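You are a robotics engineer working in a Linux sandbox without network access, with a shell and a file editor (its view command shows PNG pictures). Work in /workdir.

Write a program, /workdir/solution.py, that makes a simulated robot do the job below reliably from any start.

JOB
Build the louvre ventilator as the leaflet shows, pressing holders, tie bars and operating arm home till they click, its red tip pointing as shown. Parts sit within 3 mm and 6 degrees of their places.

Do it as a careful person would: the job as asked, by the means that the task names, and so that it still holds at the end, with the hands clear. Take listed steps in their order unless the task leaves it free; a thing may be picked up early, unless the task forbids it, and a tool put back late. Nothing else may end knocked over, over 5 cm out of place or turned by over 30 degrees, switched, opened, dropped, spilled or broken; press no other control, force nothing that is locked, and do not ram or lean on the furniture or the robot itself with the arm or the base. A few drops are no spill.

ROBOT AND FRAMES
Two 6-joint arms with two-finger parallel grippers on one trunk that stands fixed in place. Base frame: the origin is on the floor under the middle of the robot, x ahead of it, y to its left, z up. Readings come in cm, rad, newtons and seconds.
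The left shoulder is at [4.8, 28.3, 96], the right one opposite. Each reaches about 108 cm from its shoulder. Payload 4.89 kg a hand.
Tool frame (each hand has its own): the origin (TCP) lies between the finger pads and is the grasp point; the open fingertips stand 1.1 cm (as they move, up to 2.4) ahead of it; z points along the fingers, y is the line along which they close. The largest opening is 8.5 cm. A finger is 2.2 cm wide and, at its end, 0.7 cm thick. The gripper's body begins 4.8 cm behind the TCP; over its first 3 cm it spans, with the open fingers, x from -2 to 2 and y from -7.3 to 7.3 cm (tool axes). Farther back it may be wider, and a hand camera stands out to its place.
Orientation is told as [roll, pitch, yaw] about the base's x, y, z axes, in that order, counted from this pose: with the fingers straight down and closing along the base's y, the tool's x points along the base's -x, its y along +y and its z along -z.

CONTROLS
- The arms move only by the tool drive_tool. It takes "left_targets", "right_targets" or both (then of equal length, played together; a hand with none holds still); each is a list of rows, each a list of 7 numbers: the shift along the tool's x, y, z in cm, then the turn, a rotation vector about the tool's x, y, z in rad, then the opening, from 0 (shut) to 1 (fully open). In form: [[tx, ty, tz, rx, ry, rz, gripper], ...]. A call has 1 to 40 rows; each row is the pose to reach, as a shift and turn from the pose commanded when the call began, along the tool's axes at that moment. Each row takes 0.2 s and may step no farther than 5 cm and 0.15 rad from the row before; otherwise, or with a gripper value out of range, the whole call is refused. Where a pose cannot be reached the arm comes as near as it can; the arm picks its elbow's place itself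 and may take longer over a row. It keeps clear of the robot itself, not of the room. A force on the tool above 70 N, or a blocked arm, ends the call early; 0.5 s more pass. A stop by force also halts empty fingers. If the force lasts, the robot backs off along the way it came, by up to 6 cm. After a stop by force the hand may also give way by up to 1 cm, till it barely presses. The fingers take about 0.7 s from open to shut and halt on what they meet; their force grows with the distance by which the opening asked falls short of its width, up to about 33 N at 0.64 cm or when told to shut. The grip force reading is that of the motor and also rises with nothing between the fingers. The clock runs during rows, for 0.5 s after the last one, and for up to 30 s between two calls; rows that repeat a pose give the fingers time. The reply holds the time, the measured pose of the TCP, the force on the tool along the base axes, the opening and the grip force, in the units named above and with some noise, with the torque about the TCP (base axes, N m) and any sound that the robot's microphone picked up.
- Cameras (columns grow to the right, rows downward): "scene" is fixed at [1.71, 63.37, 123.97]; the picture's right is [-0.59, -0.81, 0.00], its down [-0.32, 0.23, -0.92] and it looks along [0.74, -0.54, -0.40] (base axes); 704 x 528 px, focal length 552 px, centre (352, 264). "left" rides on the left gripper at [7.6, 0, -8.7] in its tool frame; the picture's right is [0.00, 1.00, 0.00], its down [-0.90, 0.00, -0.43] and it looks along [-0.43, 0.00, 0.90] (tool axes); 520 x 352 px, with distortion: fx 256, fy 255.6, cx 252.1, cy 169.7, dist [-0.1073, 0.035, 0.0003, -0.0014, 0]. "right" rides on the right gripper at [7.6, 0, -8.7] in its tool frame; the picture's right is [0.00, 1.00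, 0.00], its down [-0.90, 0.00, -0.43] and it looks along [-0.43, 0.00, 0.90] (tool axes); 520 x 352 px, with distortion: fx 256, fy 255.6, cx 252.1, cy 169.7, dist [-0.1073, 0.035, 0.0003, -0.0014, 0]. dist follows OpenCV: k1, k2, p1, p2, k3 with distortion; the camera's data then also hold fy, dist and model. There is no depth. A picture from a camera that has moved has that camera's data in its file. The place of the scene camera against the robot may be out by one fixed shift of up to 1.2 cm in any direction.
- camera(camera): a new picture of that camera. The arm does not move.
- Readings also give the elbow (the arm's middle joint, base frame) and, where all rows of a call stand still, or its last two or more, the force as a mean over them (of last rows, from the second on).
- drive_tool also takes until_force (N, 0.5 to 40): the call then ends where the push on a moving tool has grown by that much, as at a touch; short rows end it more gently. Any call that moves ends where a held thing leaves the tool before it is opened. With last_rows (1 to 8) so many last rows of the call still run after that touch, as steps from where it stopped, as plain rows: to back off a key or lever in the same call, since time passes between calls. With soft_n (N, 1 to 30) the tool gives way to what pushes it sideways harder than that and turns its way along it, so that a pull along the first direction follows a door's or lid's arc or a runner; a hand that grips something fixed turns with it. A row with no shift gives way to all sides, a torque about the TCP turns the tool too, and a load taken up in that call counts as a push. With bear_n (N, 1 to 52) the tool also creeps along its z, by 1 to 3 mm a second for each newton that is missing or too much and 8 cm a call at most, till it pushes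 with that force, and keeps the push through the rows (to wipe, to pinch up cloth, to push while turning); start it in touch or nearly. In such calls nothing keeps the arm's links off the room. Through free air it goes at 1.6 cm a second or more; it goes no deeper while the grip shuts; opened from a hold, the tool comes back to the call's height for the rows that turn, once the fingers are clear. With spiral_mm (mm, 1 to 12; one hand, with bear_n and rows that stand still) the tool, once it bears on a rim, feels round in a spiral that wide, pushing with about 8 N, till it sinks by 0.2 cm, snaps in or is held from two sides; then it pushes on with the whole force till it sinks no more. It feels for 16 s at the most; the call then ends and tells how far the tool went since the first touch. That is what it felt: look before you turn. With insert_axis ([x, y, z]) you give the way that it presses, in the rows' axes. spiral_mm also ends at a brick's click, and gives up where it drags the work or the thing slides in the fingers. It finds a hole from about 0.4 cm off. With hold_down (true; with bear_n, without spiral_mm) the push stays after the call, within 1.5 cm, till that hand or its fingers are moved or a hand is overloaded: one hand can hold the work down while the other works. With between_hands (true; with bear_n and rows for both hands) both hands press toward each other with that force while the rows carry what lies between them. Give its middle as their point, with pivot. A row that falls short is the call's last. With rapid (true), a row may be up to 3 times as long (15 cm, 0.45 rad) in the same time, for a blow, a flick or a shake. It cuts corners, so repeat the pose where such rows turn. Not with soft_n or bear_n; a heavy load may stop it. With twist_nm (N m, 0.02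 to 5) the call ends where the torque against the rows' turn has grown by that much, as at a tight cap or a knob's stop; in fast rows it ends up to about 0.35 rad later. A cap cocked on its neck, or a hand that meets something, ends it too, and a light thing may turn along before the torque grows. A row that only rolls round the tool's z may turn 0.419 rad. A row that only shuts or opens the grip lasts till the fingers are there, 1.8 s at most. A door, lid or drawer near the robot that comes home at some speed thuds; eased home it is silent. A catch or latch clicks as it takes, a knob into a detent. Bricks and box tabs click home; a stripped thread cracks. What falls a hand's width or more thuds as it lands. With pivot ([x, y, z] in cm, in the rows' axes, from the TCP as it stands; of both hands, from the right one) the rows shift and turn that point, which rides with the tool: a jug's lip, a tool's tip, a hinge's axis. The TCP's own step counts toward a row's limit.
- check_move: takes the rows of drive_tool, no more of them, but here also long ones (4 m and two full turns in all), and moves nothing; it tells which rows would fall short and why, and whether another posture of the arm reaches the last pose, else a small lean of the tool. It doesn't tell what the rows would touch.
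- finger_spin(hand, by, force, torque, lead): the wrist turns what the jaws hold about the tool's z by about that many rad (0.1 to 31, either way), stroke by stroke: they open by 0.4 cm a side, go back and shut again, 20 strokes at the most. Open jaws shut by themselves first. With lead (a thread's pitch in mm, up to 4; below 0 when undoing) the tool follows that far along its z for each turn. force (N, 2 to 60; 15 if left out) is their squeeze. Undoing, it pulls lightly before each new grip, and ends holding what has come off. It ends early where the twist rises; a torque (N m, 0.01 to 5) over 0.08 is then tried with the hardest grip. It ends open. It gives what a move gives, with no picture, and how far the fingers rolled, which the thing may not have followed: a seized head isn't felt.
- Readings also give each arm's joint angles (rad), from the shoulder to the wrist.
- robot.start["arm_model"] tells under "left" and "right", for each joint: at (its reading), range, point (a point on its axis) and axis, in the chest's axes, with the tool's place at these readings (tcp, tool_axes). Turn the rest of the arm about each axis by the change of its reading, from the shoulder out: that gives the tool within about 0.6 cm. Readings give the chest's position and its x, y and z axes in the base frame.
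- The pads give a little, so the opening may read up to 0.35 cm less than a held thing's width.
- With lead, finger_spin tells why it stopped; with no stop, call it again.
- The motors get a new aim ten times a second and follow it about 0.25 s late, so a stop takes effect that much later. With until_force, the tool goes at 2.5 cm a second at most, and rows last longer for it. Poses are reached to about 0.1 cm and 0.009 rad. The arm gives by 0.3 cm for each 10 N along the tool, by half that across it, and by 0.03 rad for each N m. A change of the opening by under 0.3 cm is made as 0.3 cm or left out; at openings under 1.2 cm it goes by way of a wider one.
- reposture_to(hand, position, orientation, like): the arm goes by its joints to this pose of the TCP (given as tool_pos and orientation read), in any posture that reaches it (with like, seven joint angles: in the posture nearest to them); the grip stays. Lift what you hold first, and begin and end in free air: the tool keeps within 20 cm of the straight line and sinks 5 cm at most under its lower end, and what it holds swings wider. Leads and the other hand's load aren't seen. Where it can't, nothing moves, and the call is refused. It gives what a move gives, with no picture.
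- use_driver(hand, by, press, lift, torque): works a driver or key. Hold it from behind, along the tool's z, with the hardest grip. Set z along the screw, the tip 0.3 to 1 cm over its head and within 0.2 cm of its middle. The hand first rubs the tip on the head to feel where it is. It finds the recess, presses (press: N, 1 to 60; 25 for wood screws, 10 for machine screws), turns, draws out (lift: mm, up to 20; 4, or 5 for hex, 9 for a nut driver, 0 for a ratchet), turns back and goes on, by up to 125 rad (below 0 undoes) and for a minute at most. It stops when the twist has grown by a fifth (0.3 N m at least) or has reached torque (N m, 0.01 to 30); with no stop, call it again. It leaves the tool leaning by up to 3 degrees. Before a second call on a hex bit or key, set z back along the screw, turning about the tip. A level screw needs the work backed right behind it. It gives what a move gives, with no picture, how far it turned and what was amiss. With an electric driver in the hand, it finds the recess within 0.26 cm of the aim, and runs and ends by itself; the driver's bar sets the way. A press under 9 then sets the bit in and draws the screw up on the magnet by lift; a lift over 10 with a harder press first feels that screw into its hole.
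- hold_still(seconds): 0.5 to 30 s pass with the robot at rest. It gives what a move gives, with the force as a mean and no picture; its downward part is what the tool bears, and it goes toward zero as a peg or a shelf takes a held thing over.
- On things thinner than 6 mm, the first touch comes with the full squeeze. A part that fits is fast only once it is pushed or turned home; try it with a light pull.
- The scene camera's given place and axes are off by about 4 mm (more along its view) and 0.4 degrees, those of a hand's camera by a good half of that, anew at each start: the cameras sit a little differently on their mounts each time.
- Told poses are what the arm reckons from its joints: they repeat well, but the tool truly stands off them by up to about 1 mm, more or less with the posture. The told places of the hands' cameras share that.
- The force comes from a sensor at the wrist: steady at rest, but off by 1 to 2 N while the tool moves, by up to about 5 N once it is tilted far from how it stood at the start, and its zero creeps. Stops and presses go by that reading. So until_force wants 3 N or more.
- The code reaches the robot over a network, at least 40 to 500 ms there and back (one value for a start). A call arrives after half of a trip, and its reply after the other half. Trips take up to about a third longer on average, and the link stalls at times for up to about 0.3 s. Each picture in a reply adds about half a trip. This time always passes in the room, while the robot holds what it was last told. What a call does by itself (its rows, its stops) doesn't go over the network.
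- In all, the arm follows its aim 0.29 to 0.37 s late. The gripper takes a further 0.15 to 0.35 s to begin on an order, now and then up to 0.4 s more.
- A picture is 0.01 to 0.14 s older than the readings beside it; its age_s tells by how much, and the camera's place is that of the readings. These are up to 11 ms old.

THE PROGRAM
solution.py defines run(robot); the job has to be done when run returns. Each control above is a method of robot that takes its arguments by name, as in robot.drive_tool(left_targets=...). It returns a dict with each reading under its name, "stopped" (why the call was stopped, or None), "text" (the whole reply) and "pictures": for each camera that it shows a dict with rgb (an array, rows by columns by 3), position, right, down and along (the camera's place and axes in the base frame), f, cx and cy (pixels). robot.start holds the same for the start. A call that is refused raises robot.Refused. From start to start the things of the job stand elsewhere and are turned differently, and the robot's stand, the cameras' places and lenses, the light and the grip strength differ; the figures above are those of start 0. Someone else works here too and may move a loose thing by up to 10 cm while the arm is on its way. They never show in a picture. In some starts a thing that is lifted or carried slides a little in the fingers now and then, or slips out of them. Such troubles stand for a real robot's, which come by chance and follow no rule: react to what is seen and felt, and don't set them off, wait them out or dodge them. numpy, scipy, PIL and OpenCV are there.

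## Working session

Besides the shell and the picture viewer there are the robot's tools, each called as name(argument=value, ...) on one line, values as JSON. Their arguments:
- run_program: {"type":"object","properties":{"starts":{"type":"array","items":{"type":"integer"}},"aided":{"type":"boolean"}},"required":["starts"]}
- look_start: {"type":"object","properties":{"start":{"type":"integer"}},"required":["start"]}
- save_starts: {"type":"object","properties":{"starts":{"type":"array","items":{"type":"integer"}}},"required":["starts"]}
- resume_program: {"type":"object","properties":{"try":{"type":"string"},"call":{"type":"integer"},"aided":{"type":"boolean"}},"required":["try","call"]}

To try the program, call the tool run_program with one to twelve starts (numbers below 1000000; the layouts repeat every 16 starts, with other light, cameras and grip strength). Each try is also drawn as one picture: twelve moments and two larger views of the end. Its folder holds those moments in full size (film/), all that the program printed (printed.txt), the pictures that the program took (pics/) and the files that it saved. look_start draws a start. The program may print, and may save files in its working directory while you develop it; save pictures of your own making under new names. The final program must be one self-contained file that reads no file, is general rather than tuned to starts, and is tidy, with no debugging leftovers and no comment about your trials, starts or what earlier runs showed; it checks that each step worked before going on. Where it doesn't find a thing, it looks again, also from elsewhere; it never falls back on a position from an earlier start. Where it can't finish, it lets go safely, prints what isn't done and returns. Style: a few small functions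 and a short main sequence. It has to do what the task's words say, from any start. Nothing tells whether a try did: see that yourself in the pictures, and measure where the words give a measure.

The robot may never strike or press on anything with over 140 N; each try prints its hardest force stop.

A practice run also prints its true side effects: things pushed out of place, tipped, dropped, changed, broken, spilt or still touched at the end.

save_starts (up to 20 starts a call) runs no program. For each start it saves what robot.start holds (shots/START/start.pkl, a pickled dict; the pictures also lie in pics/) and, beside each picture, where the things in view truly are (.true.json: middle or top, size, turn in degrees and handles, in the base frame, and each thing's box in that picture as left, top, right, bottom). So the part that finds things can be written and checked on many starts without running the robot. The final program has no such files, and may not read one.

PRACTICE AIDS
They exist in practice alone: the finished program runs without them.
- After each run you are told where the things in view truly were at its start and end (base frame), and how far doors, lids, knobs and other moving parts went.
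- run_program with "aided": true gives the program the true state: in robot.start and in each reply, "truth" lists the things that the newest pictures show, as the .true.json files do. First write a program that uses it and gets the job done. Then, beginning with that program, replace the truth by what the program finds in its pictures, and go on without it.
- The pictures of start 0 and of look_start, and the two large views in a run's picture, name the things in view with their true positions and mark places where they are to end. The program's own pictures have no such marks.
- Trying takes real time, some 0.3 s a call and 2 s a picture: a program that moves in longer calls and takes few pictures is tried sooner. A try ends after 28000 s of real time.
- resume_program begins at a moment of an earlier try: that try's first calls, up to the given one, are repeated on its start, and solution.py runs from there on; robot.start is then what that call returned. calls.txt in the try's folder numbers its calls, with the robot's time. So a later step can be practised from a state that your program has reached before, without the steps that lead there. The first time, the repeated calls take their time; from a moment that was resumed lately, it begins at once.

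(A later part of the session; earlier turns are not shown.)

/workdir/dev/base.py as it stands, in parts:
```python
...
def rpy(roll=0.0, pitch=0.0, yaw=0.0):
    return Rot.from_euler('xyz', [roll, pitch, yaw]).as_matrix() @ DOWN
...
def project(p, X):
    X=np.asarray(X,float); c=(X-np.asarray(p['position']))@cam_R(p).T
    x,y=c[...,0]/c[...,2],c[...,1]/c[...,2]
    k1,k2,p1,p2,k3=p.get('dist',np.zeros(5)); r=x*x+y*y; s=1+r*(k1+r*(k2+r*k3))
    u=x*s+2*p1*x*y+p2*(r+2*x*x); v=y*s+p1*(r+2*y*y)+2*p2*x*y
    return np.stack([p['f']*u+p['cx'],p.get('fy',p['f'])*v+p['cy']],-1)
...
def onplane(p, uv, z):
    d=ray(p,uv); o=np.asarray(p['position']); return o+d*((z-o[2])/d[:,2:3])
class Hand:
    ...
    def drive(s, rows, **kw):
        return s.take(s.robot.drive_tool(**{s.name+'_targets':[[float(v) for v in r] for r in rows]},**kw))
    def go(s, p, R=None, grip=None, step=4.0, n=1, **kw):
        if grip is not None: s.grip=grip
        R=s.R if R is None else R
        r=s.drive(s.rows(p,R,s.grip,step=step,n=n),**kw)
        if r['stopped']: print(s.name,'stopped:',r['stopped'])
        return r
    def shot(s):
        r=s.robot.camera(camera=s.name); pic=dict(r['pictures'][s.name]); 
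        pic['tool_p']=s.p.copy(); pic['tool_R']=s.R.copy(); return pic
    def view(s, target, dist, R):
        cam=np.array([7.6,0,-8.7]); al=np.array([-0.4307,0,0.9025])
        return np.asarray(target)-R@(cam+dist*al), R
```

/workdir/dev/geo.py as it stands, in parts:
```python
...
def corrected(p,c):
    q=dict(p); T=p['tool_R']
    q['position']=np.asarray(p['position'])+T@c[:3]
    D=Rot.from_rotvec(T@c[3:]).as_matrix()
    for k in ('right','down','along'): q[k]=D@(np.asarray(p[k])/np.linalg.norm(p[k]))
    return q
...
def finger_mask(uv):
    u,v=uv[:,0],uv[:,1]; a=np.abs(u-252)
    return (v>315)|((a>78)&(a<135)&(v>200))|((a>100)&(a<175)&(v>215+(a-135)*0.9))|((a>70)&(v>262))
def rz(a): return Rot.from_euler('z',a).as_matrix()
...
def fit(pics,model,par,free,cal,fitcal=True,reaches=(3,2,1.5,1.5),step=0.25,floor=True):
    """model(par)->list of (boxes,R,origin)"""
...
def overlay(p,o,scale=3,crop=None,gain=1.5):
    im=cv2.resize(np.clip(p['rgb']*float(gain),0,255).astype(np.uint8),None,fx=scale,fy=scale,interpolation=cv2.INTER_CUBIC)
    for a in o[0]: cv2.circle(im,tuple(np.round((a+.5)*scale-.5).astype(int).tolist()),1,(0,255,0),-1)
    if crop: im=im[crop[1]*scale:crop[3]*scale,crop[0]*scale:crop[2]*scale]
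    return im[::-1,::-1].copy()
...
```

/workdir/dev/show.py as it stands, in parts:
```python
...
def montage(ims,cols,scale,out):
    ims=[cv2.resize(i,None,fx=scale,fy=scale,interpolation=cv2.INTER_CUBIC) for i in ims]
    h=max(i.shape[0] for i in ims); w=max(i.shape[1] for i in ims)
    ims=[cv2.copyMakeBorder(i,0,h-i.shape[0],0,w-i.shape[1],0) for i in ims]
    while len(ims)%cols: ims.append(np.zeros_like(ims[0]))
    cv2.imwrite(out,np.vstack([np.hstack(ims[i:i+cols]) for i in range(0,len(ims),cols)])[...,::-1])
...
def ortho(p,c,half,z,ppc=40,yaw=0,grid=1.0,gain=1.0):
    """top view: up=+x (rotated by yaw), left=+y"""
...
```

View /workdir/view/a.png

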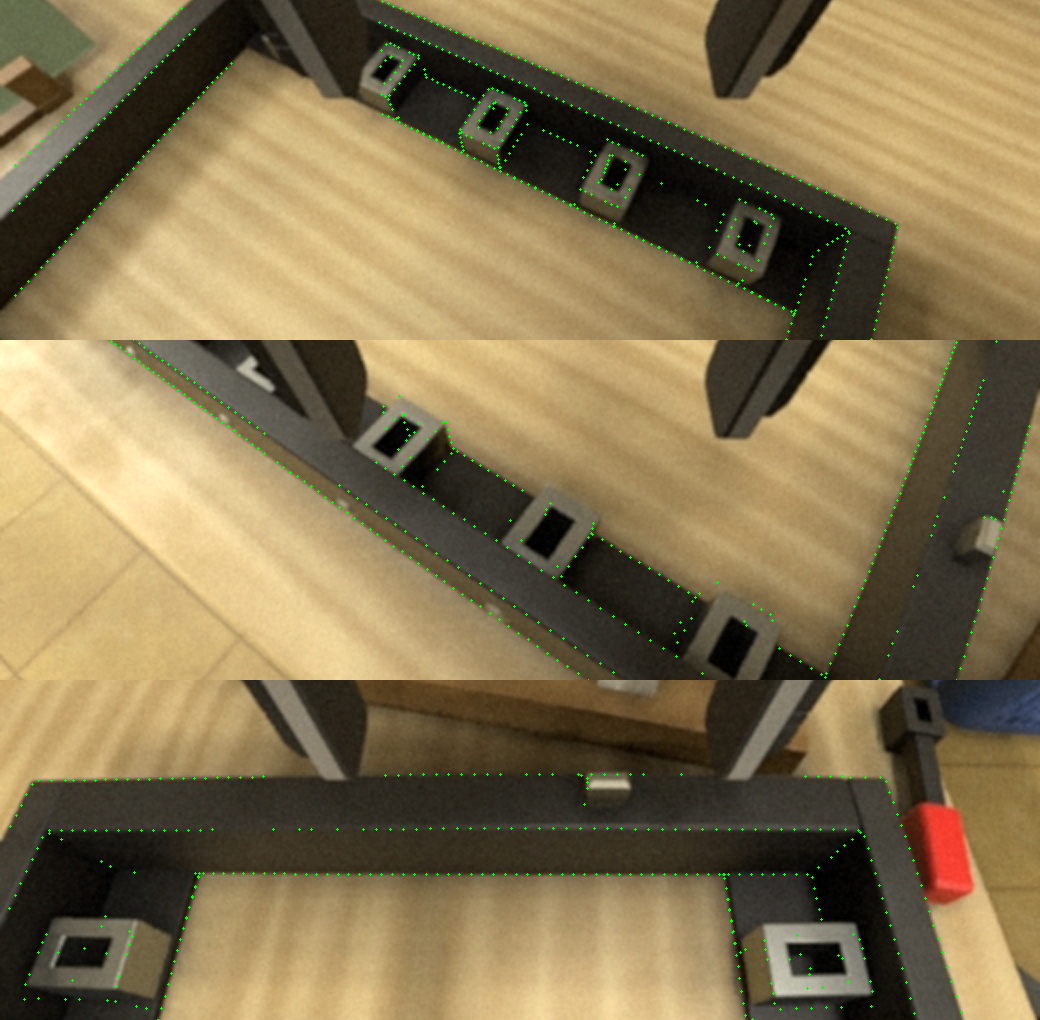

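```bash
cd /workdir/dev; cat > fit_frame3.py <<'EOF'
from geo import *; from show import *
P=pickle.load(open('../runs/003_start0/explore1.pkl','rb'))
names=[f'f{i}' for i in range(13)]+['tab0']
pics=[P[k] for k in names]
par,cal=pickle.load(open('frame1.pkl','rb'))
par.update(pitch=6.7,hs=2.0,row=11.3,hl=0.3)
par,cal,o=fit(pics,frame_model,par,[k for k in par if k not in('hl',)],cal,reaches=(4,3,2,1.5),step=0.4)
par,cal,o=fit(pics,frame_model,par,[k for k in par],cal,reaches=(2,1.5,1.5),step=0.3)
pickle.dump((par,cal),open('frame2.pkl','wb'))
for p,(a,b) in zip(pics,o): print((a-b).mean(0).round(2),np.median(np.linalg.norm(a-b,axis=1)).round(2),end='; ')
montage([overlay(pics[i],o[i],2,(0,90,520,260)) for i in (8,13)],1,1,'../view/a.png')
EOF
time python3 fit_frame3.py
```

```text
n 13363 med 0.254 {'x': 77.0, 'y': 9.957, 'yaw': 0.0, 'ui': 12.912, 'uo': 14.255, 'vi': 17.033, 'vo': 18.954, 'H': 3.453, 'ul': 9.696, 'row': 11.302, 'pitch': 6.7, 'su': 1.5, 'sv': 1.11, 'hu': 0.829, 'hv': 0.472, 'hs': 2.094, 'tu': -3.815, 'tv': -17.921, 'tl': 0.586, 'tw': 0.168, 'th': 4.649} cal [0.1685, -0.0021, -0.2241, -0.0013, 0.0031, -0.0007]
n 18296 med 0.234 {'x': 77.002, 'y': 9.958, 'yaw': -0.0, 'ui': 12.934, 'uo': 14.256, 'vi': 17.019, 'vo': 18.956, 'H': 3.413, 'ul': 9.682, 'hl': 0.026, 'row': 11.299, 'pitch': 6.7, 'su': 1.504, 'sv': 1.111, 'hu': 0.829, 'hv': 0.475, 'hs': 2.054, 'tu': -3.816, 'tv': -17.922, 'tl': 0.584, 'tw': 0.18, 'th': 4.607} cal [0.1727, -0.0031, -0.1847, -0.0014, 0.0029, -0.0006]
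[ 0.04 -0.05] 0.26; [0.04 0.19] 0.32; [0.   0.01] 0.22; [-0.04 -0.04] 0.24; [0.02 0.  ] 0.2; [-0.09 -0.15] 0.43; [-0.03 -0.04] 0.23; [-0.07  0.03] 0.2; [-0.07  0.  ] 0.38; [-0.08  0.07] 0.49; [-0.02 -0.03] 0.25; [-0.01 -0.01] 0.22; [-0.   -0.33] 0.37; [ 0.06 -0.04] 0.27; 
real	0m19.048s
user	0m27.720s
sys	0m0.184s
```

View /workdir/view/a.png

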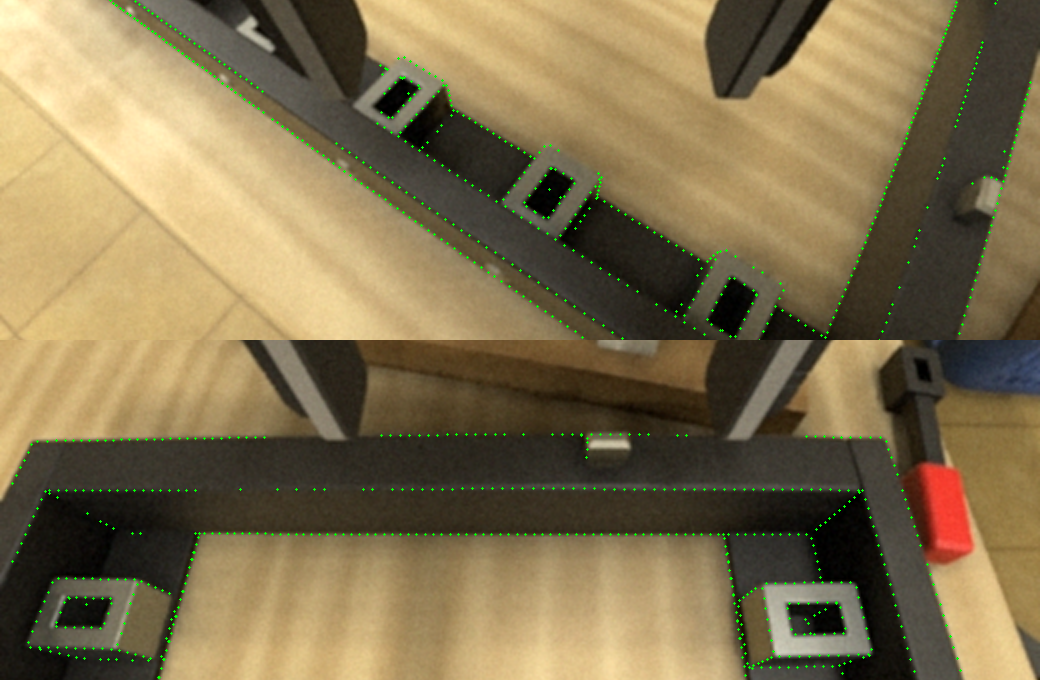

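```bash
cd /workdir/dev; python3 -c "
from geo import *; from show import *
P=pickle.load(open('../runs/003_start0/explore1.pkl','rb'))
par,cal=pickle.load(open('frame2.pkl','rb'))
Q={k:corrected(p,cal) for k,p in P.items()}
ims=[ortho(Q[k],(65.2,-15.5),(2.5,4.2),84.5,55,np.radians(-13),gain=1.1) for k in ['h0','h1','h2']]
ims+=[ortho(Q[k],(59.7,-10.8),(2.5,5.5),75.2,42,np.radians(-6),gain=1.8) for k in ['a0','a1','f8']]
ims+=[P[k]['rgb'][90:260,170:340][::-1,::-1].repeat(1,0) for k in ['h0','h1','h2']]
ims[-3:]=[cv2.resize(i,None,fx=2.7,fy=2.7,interpolation=cv2.INTER_CUBIC) for i in ims[-3:]]
r1=np.hstack([i[:275,:459] for i in ims[:3]]);r2=np.hstack([i[:210,:459] for i in ims[3:6]]);r3=np.hstack(ims[6:])
cv2.imwrite('../view/a.png',np.vstack([r1,r2,r3])[...,::-1])
"
```

```text
(no output)
```

View /workdir/view/a.png

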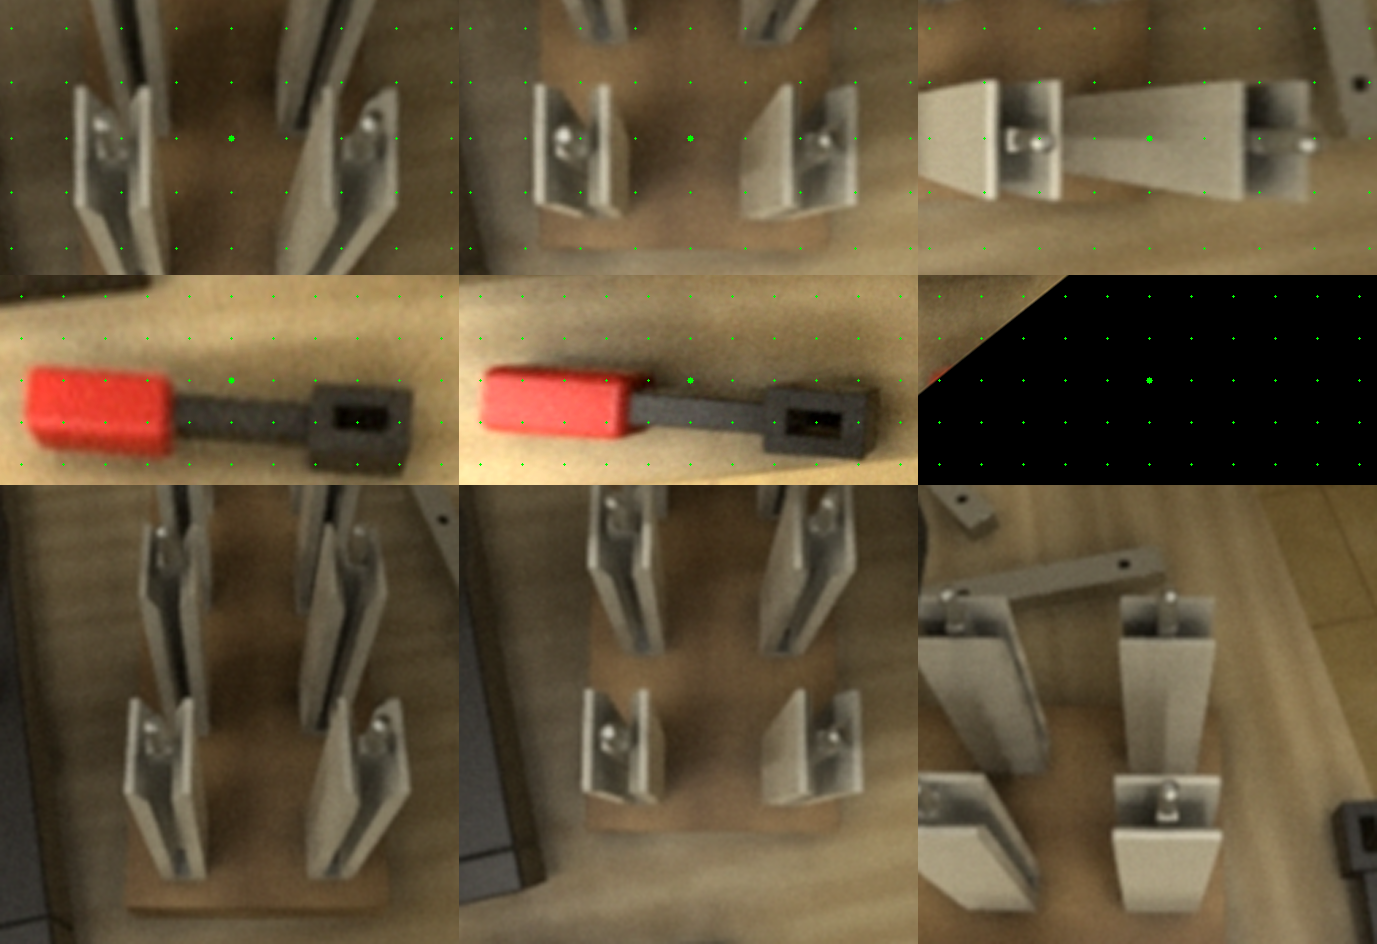

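```bash
cd /workdir/dev; cat > fit_rest.py <<'EOF'
from geo import *; from show import *
P=pickle.load(open('../runs/003_start0/explore1.pkl','rb')); P0=pickle.load(open('../runs/002_start0/explore0.pkl','rb'))
_,cal=pickle.load(open('frame2.pkl','rb'))
def holders(q):
    B=[[-q['bu'],q['bu'],-q['bv'],q['bv'],0,q['bh']]]
    for k in range(-2,3):
        for s in(1,-1):
            u,v=k*q['pu'],s*q['pv']
            for t in(1,-1): B.append([u-q['w'],u+q['w'],*sorted([v+t*q['ti'],v+t*q['to']]),q['bh'],q['top']])
            B.append([u-.2,u+.2,v-q['ti'],v+q['ti'],q['bh'],q['top']-1.5])
    return [(B,rz(q['yaw']),np.array([q['x'],q['y'],74.]))]
par=dict(x=74.85,y=-17.85,yaw=np.radians(-13),bu=12.4,bv=4.0,bh=1.8,pu=5,pv=2.3,w=1.1,ti=.5,to=.7,top=10.5)
pics=[P[k] for k in['h0','h1','h2','h3','h4','tab0','a0']]+[P0[k] for k in ['holders','holders2','bar','pin']]
par,_,o=fit(pics,holders,par,list(par),cal,False,reaches=(8,6,4,3,2,1.5),step=0.3)
ims=[overlay(pics[i],o[i],2,(100,40,420,280),1.2) for i in (2,4)]
def arm(q):
    B=[[q['r0'],q['r1'],-q['rw'],q['rw'],0,q['rh']],[q['hl'],q['r0'],-q['nw'],q['nw'],q['n0'],q['n1']]]
    for t in(1,-1):
        B.append([-q['hl'],q['hl'],*sorted([t*q['sw'],t*q['hw']]),0,q['hh']]);B.append([*sorted([t*q['sl'],t*q['hl']]),-q['sw'],q['sw'],0,q['hh']])
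    return [(B,rz(q['yaw']),np.array([q['x'],q['y'],74.]))]
par=dict(x=58.4,y=-13.7,yaw=np.radians(81),r0=4.5,r1=7.9,rw=.8,rh=1.3,hl=1.2,hw=.8,hh=1.3,nw=.4,n0=.3,n1=1.0,sw=.28,sl=.68)
pics=[P[k] for k in['a0','a1','h0','h1','h2','tab0']]+[P0[k] for k in ['holders','holders2','arm']]
par,_,o=fit(pics,arm,par,['x','y','yaw'],cal,False,reaches=(8,6,4,3),step=0.15)
par,_,o=fit(pics,arm,par,list(par),cal,False,reaches=(4,3,2,1.5),step=0.15)
ims+=[overlay(pics[i],o[i],2,(100,40,420,280),1.5) for i in (1,8)]
montage(ims,2,1,'../view/a.png')
q=corrected(P['b0'],cal)
import scipy.ndimage as ni
for k in('b0','b1'):
    q=corrected(P[k],cal);g=q['rgb'].mean(2);d=ni.median_filter(g,9)-ni.gaussian_filter(g,0.8)
    l,n=ni.label(d>18)
    print(k,[(onplane(q,np.array(ni.center_of_mass(d,l,i))[::-1],75)[0,:2].round(2).tolist(),int((l==i).sum())) for i in range(1,n+1) if 5<(l==i).sum()<60 and not finger_mask(np.array([ni.center_of_mass(d,l,i)[::-1]]))[0]])
EOF
python3 fit_rest.py
```

```text
n 11627 med 0.366 {'x': 74.883, 'y': -17.87, 'yaw': -0.23, 'bu': 12.013, 'bv': 4.191, 'bh': 1.956, 'pu': 5.008, 'pv': 2.387, 'w': 1.12, 'ti': 0.338, 'to': 0.599, 'top': 10.214} cal [0.1727, -0.0031, -0.1847, -0.0014, 0.0029, -0.0006]
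n 2641 med 0.674 {'x': 58.354, 'y': -13.735, 'yaw': 1.42} cal [0.1727, -0.0031, -0.1847, -0.0014, 0.0029, -0.0006]
n 2128 med 0.278 {'x': 58.369, 'y': -13.742, 'yaw': 1.403, 'r0': 4.703, 'r1': 7.915, 'rw': 0.662, 'rh': 1.355, 'hl': 1.179, 'hw': 0.779, 'hh': 1.473, 'nw': 0.316, 'n0': 5.574, 'n1': 6.196, 'sw': 0.309, 'sl': 0.678} cal [0.1727, -0.0031, -0.1847, -0.0014, 0.0029, -0.0006]
b0 [([64.23, -27.24], 22), ([71.14, -35.73], 15), ([82.93, -55.79], 32), ([79.8, -49.93], 36), ([76.65, -44.07], 38), ([73.5, -38.21], 46), ([70.36, -32.35], 41), ([70.8, -27.19], 29)]
b1 [([84.09, -27.11], 52), ([73.48, -38.13], 58), ([90.76, -27.11], 38), ([76.64, -44.0], 32), ([79.78, -49.9], 23), ([82.92, -55.76], 18)]
```

View /workdir/view/a.png

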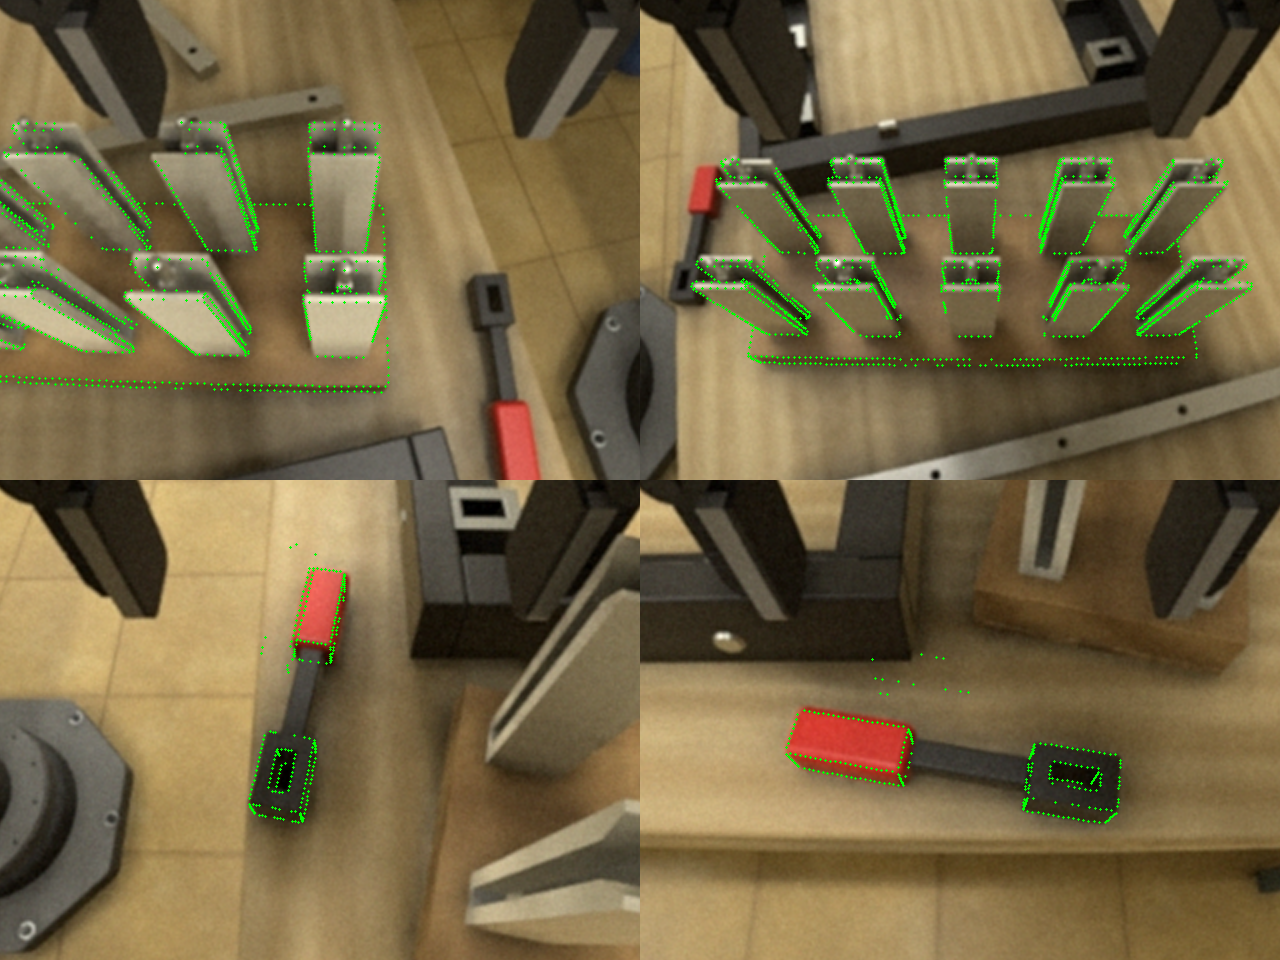

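```bash
cd /workdir/dev; cat > survey.py <<'EOF'
from geo import *; from show import *
par0,_=pickle.load(open('frame2.pkl','rb'))
out={};ims=[]
for s in range(16):
    d=pickle.load(open(f'../shots/{s}/start.pkl','rb'));p=d['pictures']['scene'];p['tool_R']=np.eye(3)
    g=np.log(cv2.GaussianBlur(p['rgb'].astype(np.float32).mean(2),(0,0),1.5)+10)
    t=np.linspace(-1,1,14)
    ring=lambda a,b,z:np.vstack([np.c_[a*t,0*t+b],np.c_[a*t,0*t-b],np.c_[0*t+a,b*t],np.c_[0*t-a,b*t]]).dot(np.eye(2,3))+[0,0,74+z]
    pts=np.vstack([ring(13.6,18,3.5),ring(13.6,18,0.5),ring(17.5,22,1.7),ring(6,11,1.7)]);w=np.r_[-np.ones(112),np.ones(112)]
    best=(-1e9,)
    xs,ys=np.meshgrid(np.arange(65,100,.7),np.arange(-15,25,.7));C=np.c_[xs.ravel(),ys.ravel(),0*xs.ravel()]
    for a in np.radians(np.arange(-30,31,2)):
        uv=project(p,C[:,None]+pts@rz(a).T).round().astype(int);sc=g[uv[...,1].clip(0,527),uv[...,0].clip(0,703)]@w
        if sc.max()>best[0]:best=(sc.max(),*C[sc.argmax(),:2],a)
    par=dict(par0,x=best[1],y=best[2],yaw=best[3],hl=.3)
    print(s,end=' ')
    par,_,o=fit([p],frame_model,par,['x','y','yaw'],np.zeros(6),False,reaches=(6,4,3,2),step=.5)
    out[s]=[par['x'],par['y'],par['yaw']]
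    X=lambda u,v:np.array([par['x'],par['y'],0])+rz(par['yaw'])@[u,v,0]
    red=(p['rgb'][...,0]>2.2*p['rgb'][...,1].astype(float))&(p['rgb'][...,0]>70)
    n,l,st,ce=cv2.connectedComponentsWithStats(red.astype(np.uint8));i=1+st[1:,4].argmax();print('     red',onplane(p,ce[i],75)[0,:2].round(1))
pickle.dump(out,open('frames.pkl','wb'))
EOF
python3 survey.py | sed 's/cal.*//' | paste - -
python3 -c "
from show import *
C={0:(212,255),1:(197,270),2:(428,245),3:(230,260),4:(417,195),5:(252,258),6:(352,232),7:(383,237),8:(425,195),9:(455,195),10:(217,275),11:(197,270),12:(445,190),13:(280,265),14:(340,232),15:(168,243)}
montage([cv2.imread(f'../shots/{s}/pics/000_scene.png')[y-42:y+42,x-32:x+32,::-1] for s,(x,y) in C.items()],8,3,'../view/a.png')
"
```

```text
0 n 1237 med 0.556 {'x': 76.908, 'y': 10.715, 'yaw': 0.003} 	     red [59.1 -6.2]
1 n 598 med 0.628 {'x': 77.931, 'y': 0.466, 'yaw': 0.008} 	     red [ 62.1 -26.7]
2 n 1104 med 0.221 {'x': 76.896, 'y': 0.09, 'yaw': 0.001} 	     red [ 63.8 -29.1]
3 n 1212 med 0.659 {'x': 82.732, 'y': -6.91, 'yaw': 0.009} 	     red [ 68.6 -37.5]
4 n 865 med 0.462 {'x': 78.008, 'y': -4.459, 'yaw': -0.001} 	     red [ 61.7 -32.8]
5 n 1188 med 0.368 {'x': 77.447, 'y': -2.067, 'yaw': -0.011} 	     red [ 64.2 -33.2]
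6 n 1033 med 0.479 {'x': 82.336, 'y': 17.704, 'yaw': -0.014} 	     red [ 67.5 -13. ]
7 n 822 med 0.25 {'x': 81.248, 'y': 1.366, 'yaw': 0.006} 	     red [ 65.6 -34.7]
8 n 1261 med 0.851 {'x': 77.134, 'y': 5.661, 'yaw': -0.002} 	     red [ 60.7 -24.8]
9 n 1189 med 0.618 {'x': 78.598, 'y': 1.589, 'yaw': 0.003} 	     red [ 64.4 -24.1]
10 n 977 med 0.523 {'x': 83.957, 'y': 8.083, 'yaw': 0.0} 	     red [126.8   4. ]
11 n 1071 med 0.189 {'x': 78.451, 'y': -4.708, 'yaw': 0.004} 	     red [ 75.7 -57.4]
12 n 899 med 0.703 {'x': 78.622, 'y': 6.007, 'yaw': -0.008} 	     red [ 65.8 -26.3]
13 n 1201 med 0.278 {'x': 77.143, 'y': 5.923, 'yaw': 0.006} 	     red [ 61.7 -41.6]
14 n 1018 med 0.938 {'x': 77.97, 'y': 6.377, 'yaw': 0.015} 	     red [ 60.6 -20.9]
15 n 1199 med 0.216 {'x': 87.582, 'y': 9.864, 'yaw': 0.001} 	     red [ 71.4 -18.9]
```

View /workdir/view/a.png

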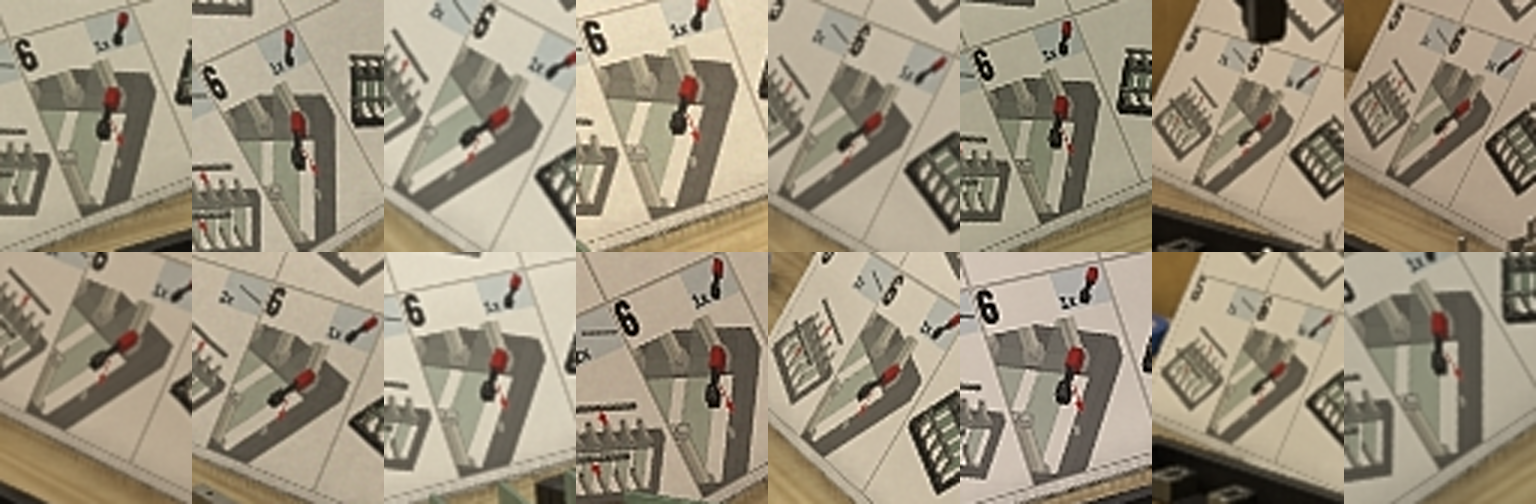

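```bash
cd /workdir; cat >> dev/base.py <<'EOF'
def rz(a): return Rot.from_euler('z',a).as_matrix()
def tilted(yaw,tilt): return rz(yaw)@rpy(0,-tilt,0)
def brief(h,tag=''):
    r=h.r; extra=[l for l in r['text'].split('\n') if not l.startswith(('left_','right_','chest','t:','truth'))]
    print(tag,'p',h.p,'o',r[h.name+'_orientation'],'F',h.force,'M',h.moment,'w',h.width,r[h.name+'_finger_force'],extra)
def shift(h,d,n=1,hold=0,**kw):
    d=h.R.T@np.asarray(d,float)
    return h.drive([[*(d*k/n),0,0,0,h.grip] for k in range(1,n+1)]+[[*d,0,0,0,h.grip]]*hold,**kw)
def jaws(h,w):
    h.grip=w/8.5; return h.drive([[0,0,0,0,0,0,h.grip]]*2)
def truth(r,name):
    return [t for t in (r.get('truth') or {}).get('things',[]) if t['name']==name] if isinstance(r.get('truth'),dict) else [t for t in r.get('truth') or [] if t['name']==name]
EOF
cat > solution.py <<'EOF'
import sys; sys.path.insert(0,'/workdir/dev')
from base import *
def run(robot):
    L,R=Hand(robot,'left'),Hand(robot,'right')
    pics={}
    th=np.radians(30); yaw=np.radians(-13)
    G=np.array([65.66,-13.35,82.3]); Rg=tilted(yaw,th)
    R.go(G+[0,0,9],Rg,grip=3/8.5); brief(R,'hover')
    for i in range(3): R.go(G+[0,0,9],Rg); brief(R,'corr')
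    pics['hover']=R.shot()
    R.go(G,Rg,step=2); R.go(G,Rg); brief(R,'at'); pics['at']=R.shot()
    jaws(R,0); brief(R,'shut'); pics['shut']=R.shot()
    p0,R0=R.p.copy(),R.R.copy()
    shift(R,[0,0,0.5],2,2); brief(R,'lift.5')
    shift(R,[0,0,5],3,2); brief(R,'lift'); pics['lift']=R.shot()
    shift(R,[0,0,8],3)
    Rp=tilted(0,th); S=np.array([88.3,9.96-13.4,82.3+0.1])
    R.go(S+[0,0,13],Rp); R.go(S+[0,0,3],Rp); R.go(S+[0,0,3],Rp); brief(R,'above'); pics['above']=R.shot()
    p,Rm=L.view(S+[0,0,-2],17,rz(-np.pi/2)@rpy(0,-0.5,0)); L.go(p+[0,3,10],Rm); L.go(p,Rm); brief(L,'L'); pics['side']=L.shot()
    L.go(p+[0,8,8],Rm)
    for k in range(12):
        r=shift(R,[0,0,-0.5 if k<6 else -0.2],2,2); brief(R,f'down{k}')
        if abs(R.force[2])>30: break
    pics['in']=R.shot()
    jaws(R,3); brief(R,'open'); shift(R,[0,0,8],3); pics['after']=R.shot(); print(R.robot.camera(camera='scene').get('truth'))
    pickle.dump(pics,open('x.pkl','wb'))
EOF
```

```text
(no output)
```

run_program(starts=[0], aided=true)

```text
start 0: the program ran to its end; ended at 37 s after 32 calls; force stops 1, the hardest at 85 N; side effects: none; picture: runs/004_start0/film.png
truly, at the start (base frame, cm): frosted slat middle [73.7, 53.0, 78.6], turned -98.0 degrees; frosted slat middle [73.1, 49.1, 78.6], turned -98.0 degrees; frosted slat middle [72.5, 45.1, 78.6], turned -98.0 degrees; frosted slat middle [71.9, 41.2, 78.6], turned -98.0 degrees; frosted slat middle [71.3, 37.2, 78.6], turned -98.0 degrees; blade holder middle [65.7, -13.3, 80.0], turned -103.0 degrees; blade holder middle [64.6, -17.8, 80.0], turned -103.0 degrees; blade holder middle [70.5, -14.5, 80.0], turned -103.0 degrees; blade holder middle [69.5, -18.9, 80.0], turned -103.0 degrees; blade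 holder middle [75.4, -15.6, 80.0], turned -103.0 degrees; blade holder middle [74.3, -20.1, 80.0], turned -103.0 degrees; blade holder middle [80.3, -16.7, 80.0], turned -103.0 degrees; blade holder middle [79.2, -21.2, 80.0], turned -103.0 degrees; blade holder middle [85.1, -17.9, 80.0], turned -103.0 degrees; blade holder middle [84.1, -22.4, 80.0], turned -103.0 degrees; tie bar middle [77.5, -27.0, 74.5], turned 0.0 degrees
truly, at the end (base frame, cm): frosted slat middle [73.7, 53.0, 78.6], turned -98.0 degrees; frosted slat middle [73.1, 49.1, 78.6], turned -98.0 degrees; frosted slat middle [72.5, 45.1, 78.6], turned -98.0 degrees; frosted slat middle [71.9, 41.2, 78.6], turned -98.0 degrees; frosted slat middle [71.3, 37.2, 78.6], turned -98.0 degrees; blade holder middle [94.6, -3.4, 77.1], turned -78.0 degrees; blade holder middle [64.6, -17.8, 80.0], turned -103.0 degrees; blade holder middle [70.5, -14.5, 80.0], turned -103.0 degrees; blade holder middle [69.5, -18.9, 80.0], turned -103.0 degrees; blade holder middle [75.4, -15.6, 80.0], turned -103.0 degrees; blade holder middle [74.4, -20.1, 80.0], turned -103.0 degrees; blade holder middle [80.3, -16.7, 80.0], turned -103.0 degrees; blade holder middle [79.2, -21.2, 80.0], turned -103.0 degrees; blade holder middle [85.1, -17.9, 80.0], turned -103.0 degrees; blade holder middle [84.1, -22.4, 80.0], turned -103.0 degrees; tie bar middle [77.5, -27.0, 74.5], turned 0.0 degrees
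7 ["right joints allow a turn about the tool's z of: [2.793, -3.316]", 'stops so far: 1, the hardest at 85 N']
open p [88.71 -4.36 83.36] o [-0.002, -0.557, 0.013] F [-1.2 -0.8  0. ] M [ 0.1  -0.17  0.07] w 3.05 0.0 ["right joints allow a turn about the tool's z of: [2.793, -3.316]", 'stops so far: 1, the hardest at 85 N']
[{'name': 'frosted slat', 'centre': [73.7, 53.0, 78.6], 'size': [0.4, 22.0, 7.6], 'yaw': -98.0, 'tilt': 0, 'foot_top_z': [74.8, 82.4]}, {'name': 'frosted slat', 'centre': [73.1, 49.1, 78.6], 'size': [0.4, 22.0, 7.6], 'yaw': -98.0, 'tilt': 0, 'foot_top_z': [74.8, 82.4]}, {'name': 'frosted slat', 'centre': [72.5, 45.1, 78.6], 'size': [0.4, 22.0, 7.6], 'yaw': -98.0, 'tilt': 0, 'foot_top_z': [74.8, 82.4]}, {'name': 'frosted slat', 'centre': [71.9, 41.2, 78.6], 'size': [0.4, 22.0, 7.6], 'yaw': -98.0, 'tilt': 0, 'foot_top_z': [74.8, 82.4]}, {'name': 'frosted slat', 'centre': [71.3, 37.2, 78.6], 'size': [0.4, 22.0, 7.6], 'yaw': -98.0, 'tilt': 0, 'foot_top_z': [74.8, 82.4]}, {'name': 'blade holder', 'centre': [94.6, -3.4, 77.1], 'size': [1.4, 2.2, 11.0], 'yaw': -78.0, 'tilt': 118, 'foot_top_z': [73.4, 80.7]}, {'name': 'blade holder', 'centre': [64.6, -17.8, 80.0], 'size': [1.4, 2.2, 11.0], 'yaw': -103.0, 'tilt': 0, 'foot_top_z': [74.5, 85.5]}, {'name': 'blade holder', 'centre': [70.5, -14.5, 80.0], 'size': [1.4, 2.2, 11.0], 'yaw': -103.0, 'tilt': 0, 'foot_top_z': [74.5, 85.5]}, {'name': 'blade holder', 'centre': [69.5, -18.9, 80.0], 'size': [1.4, 2.2, 11.0], 'yaw': -103.0, 'tilt': 0, 'foot_top_z': [74.5, 85.5]}, {'name': 'blade holder', 'centre': [75.4, -15.6, 80.0], 'size': [1.4, 2.2, 11.0], 'yaw': -103.0, 'tilt': 0, 'foot_top_z': [74.5, 85.5]}, {'name': 'blade holder', 'centre': [74.4, -20.1, 80.0], 'size': [1.4, 2.2, 11.0], 'yaw': -103.0, 'tilt': 0, 'foot_top_z':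 [74.5, 85.5]}, {'name': 'blade holder', 'centre': [80.3, -16.7, 80.0], 'size': [1.4, 2.2, 11.0], 'yaw': -103.0, 'tilt': 0, 'foot_top_z': [74.5, 85.5]}, {'name': 'blade holder', 'centre': [79.2, -21.2, 80.0], 'size': [1.4, 2.2, 11.0], 'yaw': -103.0, 'tilt': 0, 'foot_top_z': [74.5, 85.5]}, {'name': 'blade holder', 'centre': [85.1, -17.9, 80.0], 'size': [1.4, 2.2, 11.0], 'yaw': -103.0, 'tilt': 0, 'foot_top_z': [74.5, 85.5]}, {'name': 'blade holder', 'centre': [84.1, -22.4, 80.0], 'size': [1.4, 2.2, 11.0], 'yaw': -103.0, 'tilt': 0, 'foot_top_z': [74.5, 85.5]}, {'name': 'tie bar', 'centre': [77.5, -27.0, 74.5], 'size': [30.0, 1.4, 1.0], 'yaw': 0.0, 'tilt': 0, 'foot_top_z': [74.0, 75.0]}]
```

```bash
cd /workdir; cut -c1-260 runs/004_start0/printed.txt | sed "s/\"right joints allow[^\"]*\"//" | head -30; cd dev; python3 -c "
from show import *
P=pickle.load(open('../runs/004_start0/x.pkl','rb'))
f=lambda k: P[k]['rgb'][::-1,::-1].copy()
montage([f(k) for k in ['hover','shut','above','side']],2,1.4,'../view/a.png')
"
```

```text
hover p [ 65.61 -13.3   91.38] o [0.0, -0.52, -0.227] F [-1.  -1.1  0.5] M [ 0.14 -0.12  0.11] w 3.05 0.1 []
corr p [ 65.72 -13.39  91.24] o [0.002, -0.522, -0.227] F [-0.3 -1.2  0.3] M [ 0.13 -0.06  0.11] w 3.05 0.0 []
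corr p [ 65.64 -13.34  91.29] o [-0.002, -0.531, -0.225] F [-0.7 -1.6  0.6] M [ 0.19 -0.09  0.13] w 3.05 0.0 []
corr p [ 65.64 -13.36  91.28] o [0.001, -0.522, -0.227] F [-0.4 -1.1  0.7] M [ 0.14 -0.01  0.08] w 3.05 0.0 []
at p [ 65.66 -13.38  82.44] o [-0.007, -0.524, -0.225] F [-1.5  0.4  7. ] M [-0.2   0.08 -0.01] w 3.05 0.1 []
shut p [ 65.71 -13.4   82.17] o [0.005, -0.524, -0.232] F [-0.6 -0.8  0.1] M [ 0.09 -0.09  0.07] w 1.37 33.0 []
lift.5 p [ 65.74 -13.42  82.65] o [0.005, -0.524, -0.232] F [-0.5 -1.4 -0.2] M [ 0.16 -0.09  0.1 ] w 1.37 32.4 []
lift p [ 65.69 -13.41  87.67] o [0.005, -0.524, -0.232] F [-0.6 -1.  -0.3] M [ 0.1  -0.11  0.09] w 1.37 33.4 []
above p [88.22 -3.44 85.43] o [0.0, -0.523, 0.0] F [-0.4 -0.9  0. ] M [ 0.11 -0.05  0.1 ] w 1.37 33.0 []
left stopped: stopped in row 3 (left hand): the force on the tool passed its limit at 85 N (the readings are from after the stop) (hand on the other arm); the commanded pose is now the measured one
L p [88.11  0.83 90.95] o [-0.05, -0.534, -1.576] F [0.7 4.9 1.4] M [-0.07  0.09 -0.19] w 8.64 1.2 ["left joints allow a turn about the tool's z of: [1.571, -4.363]", 'stops so far: 1, the hardest at 85 N', 'stopped in row 3 (left hand): the force on the tool 
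down0 p [88.51 -4.33 83.46] o [-0.007, -0.538, 0.016] F [-2.  -1.6  4.9] M [ 0.15 -0.15  0.12] w 1.37 32.5 [, 'stops so far: 1, the hardest at 85 N']
down1 p [88.5  -4.32 83.46] o [-0.007, -0.539, 0.016] F [-3.2 -2.7 12.6] M [ 0.13 -0.03  0.13] w 1.37 32.4 [, 'stops so far: 1, the hardest at 85 N']
down2 p [88.48 -4.32 83.46] o [-0.007, -0.543, 0.016] F [-4.5 -3.1 20.3] M [0.07 0.05 0.12] w 1.37 32.7 [, 'stops so far: 1, the hardest at 85 N']
down3 p [88.55 -4.32 83.44] o [-0.005, -0.548, 0.016] F [-3.7 -3.7 27.7] M [0.08 0.1  0.13] w 1.37 32.8 [, 'stops so far: 1, the hardest at 85 N']
down4 p [88.7  -4.33 83.36] o [-0.003, -0.557, 0.014] F [-1.3 -3.2 33.1] M [ 0.06 -0.1   0.09] w 1.37 33.7 [, 'stops so far: 1, the hardest at 85 N']
open p [88.71 -4.36 83.36] o [-0.002, -0.557, 0.013] F [-1.2 -0.8  0. ] M [ 0.1  -0.17  0.07] w 3.05 0.0 [, 'stops so far: 1, the hardest at 85 N']
[{'name': 'frosted slat', 'centre': [73.7, 53.0, 78.6], 'size': [0.4, 22.0, 7.6], 'yaw': -98.0, 'tilt': 0, 'foot_top_z': [74.8, 82.4]}, {'name': 'frosted slat', 'centre': [73.1, 49.1, 78.6], 'size': [0.4, 22.0, 7.6], 'yaw': -98.0, 'tilt': 0, 'foot_top_z': [74.
```

View /workdir/view/a.png

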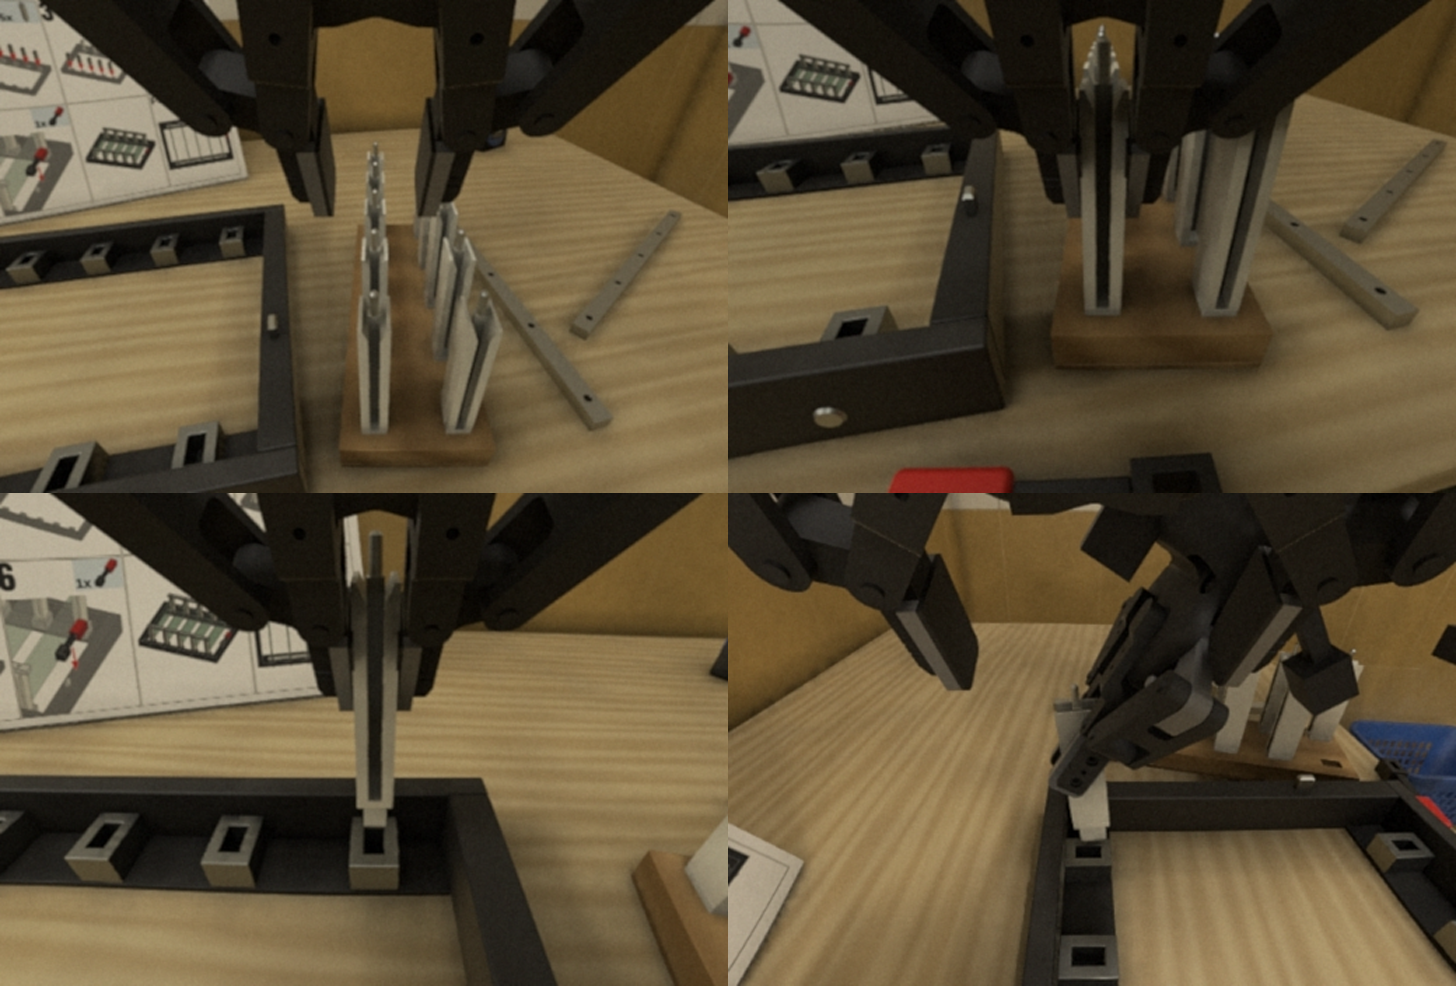

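```bash
cd /workdir; python3 - <<'EOF'
s=open('dev/base.py').read()
s=s.replace("if not l.startswith(('left_','right_','chest','t:','truth'))","if not l.startswith(('left_','right_','chest','t:','truth','left joints','right joints','stops so'))")
s+='''
def tr(robot,name,near=None):
    T=[t for t in robot.camera(camera='scene')['truth'] if t['name']==name]
    if near is not None: T=[min(T,key=lambda t:np.linalg.norm(np.array(t['centre'][:2])-near[:2]))]
    print('  truth',[(t['centre'],t['yaw'],t['tilt']) for t in T])
'''
open('dev/base.py','w').write(s)
EOF
cat > solution.py <<'EOF'
import sys; sys.path.insert(0,'/workdir/dev')
from base import *
def run(robot):
    L,R=Hand(robot,'left'),Hand(robot,'right')
    L.go([50,50,105])
    pics={}
    th=np.radians(30); yaw=-0.23
    B=np.array([74.883,-17.87,0])
    jobs=[((-2,1),(1,-2),(0,0)),((-2,-1),(1,-1),(0,0.15)),((-1,1),(1,0),(0.2,0)),((-1,-1),(-1,-2),(0,0))]
    for n,((k,s),(a,b),off) in enumerate(jobs):
        G=B+rz(yaw)@[5*k,2.3*s,83.0]; Rg=tilted(yaw,th)
        R.go(G+[0,0,13],Rg,grip=2.4/8.5); R.go(G+[0,0,5],Rg)
        R.go(G,Rg,step=2); brief(R,'at')
        jaws(R,0); brief(R,'shut')
        shift(R,[0,0,13],4); pics[f'lift{n}']=R.shot()
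        Rp=tilted(0,th); S=np.array([77+11.3*a+off[0],9.96+6.7*b+off[1],83.1])
        R.go(S+[0,0,13],Rp); R.go(S+[0,0,2.2],Rp); R.go(S+[0,0,2.2],Rp); brief(R,'above'); pics[f'above{n}']=R.shot(); tr(robot,'blade holder',S)
        for k in range(16):
            r=shift(R,[0,0,-0.5 if k<4 else -0.25],2,2); brief(R,f'down{k}')
            if abs(R.force[2])>45: break
        tr(robot,'blade holder',S)
        shift(R,[0,0,1.5],2,2); brief(R,'relax')
        jaws(R,3); brief(R,'open'); shift(R,[0,0,13],4); tr(robot,'blade holder',S)
    pickle.dump(pics,open('x.pkl','wb'))
EOF
```

```text
(no output)
```

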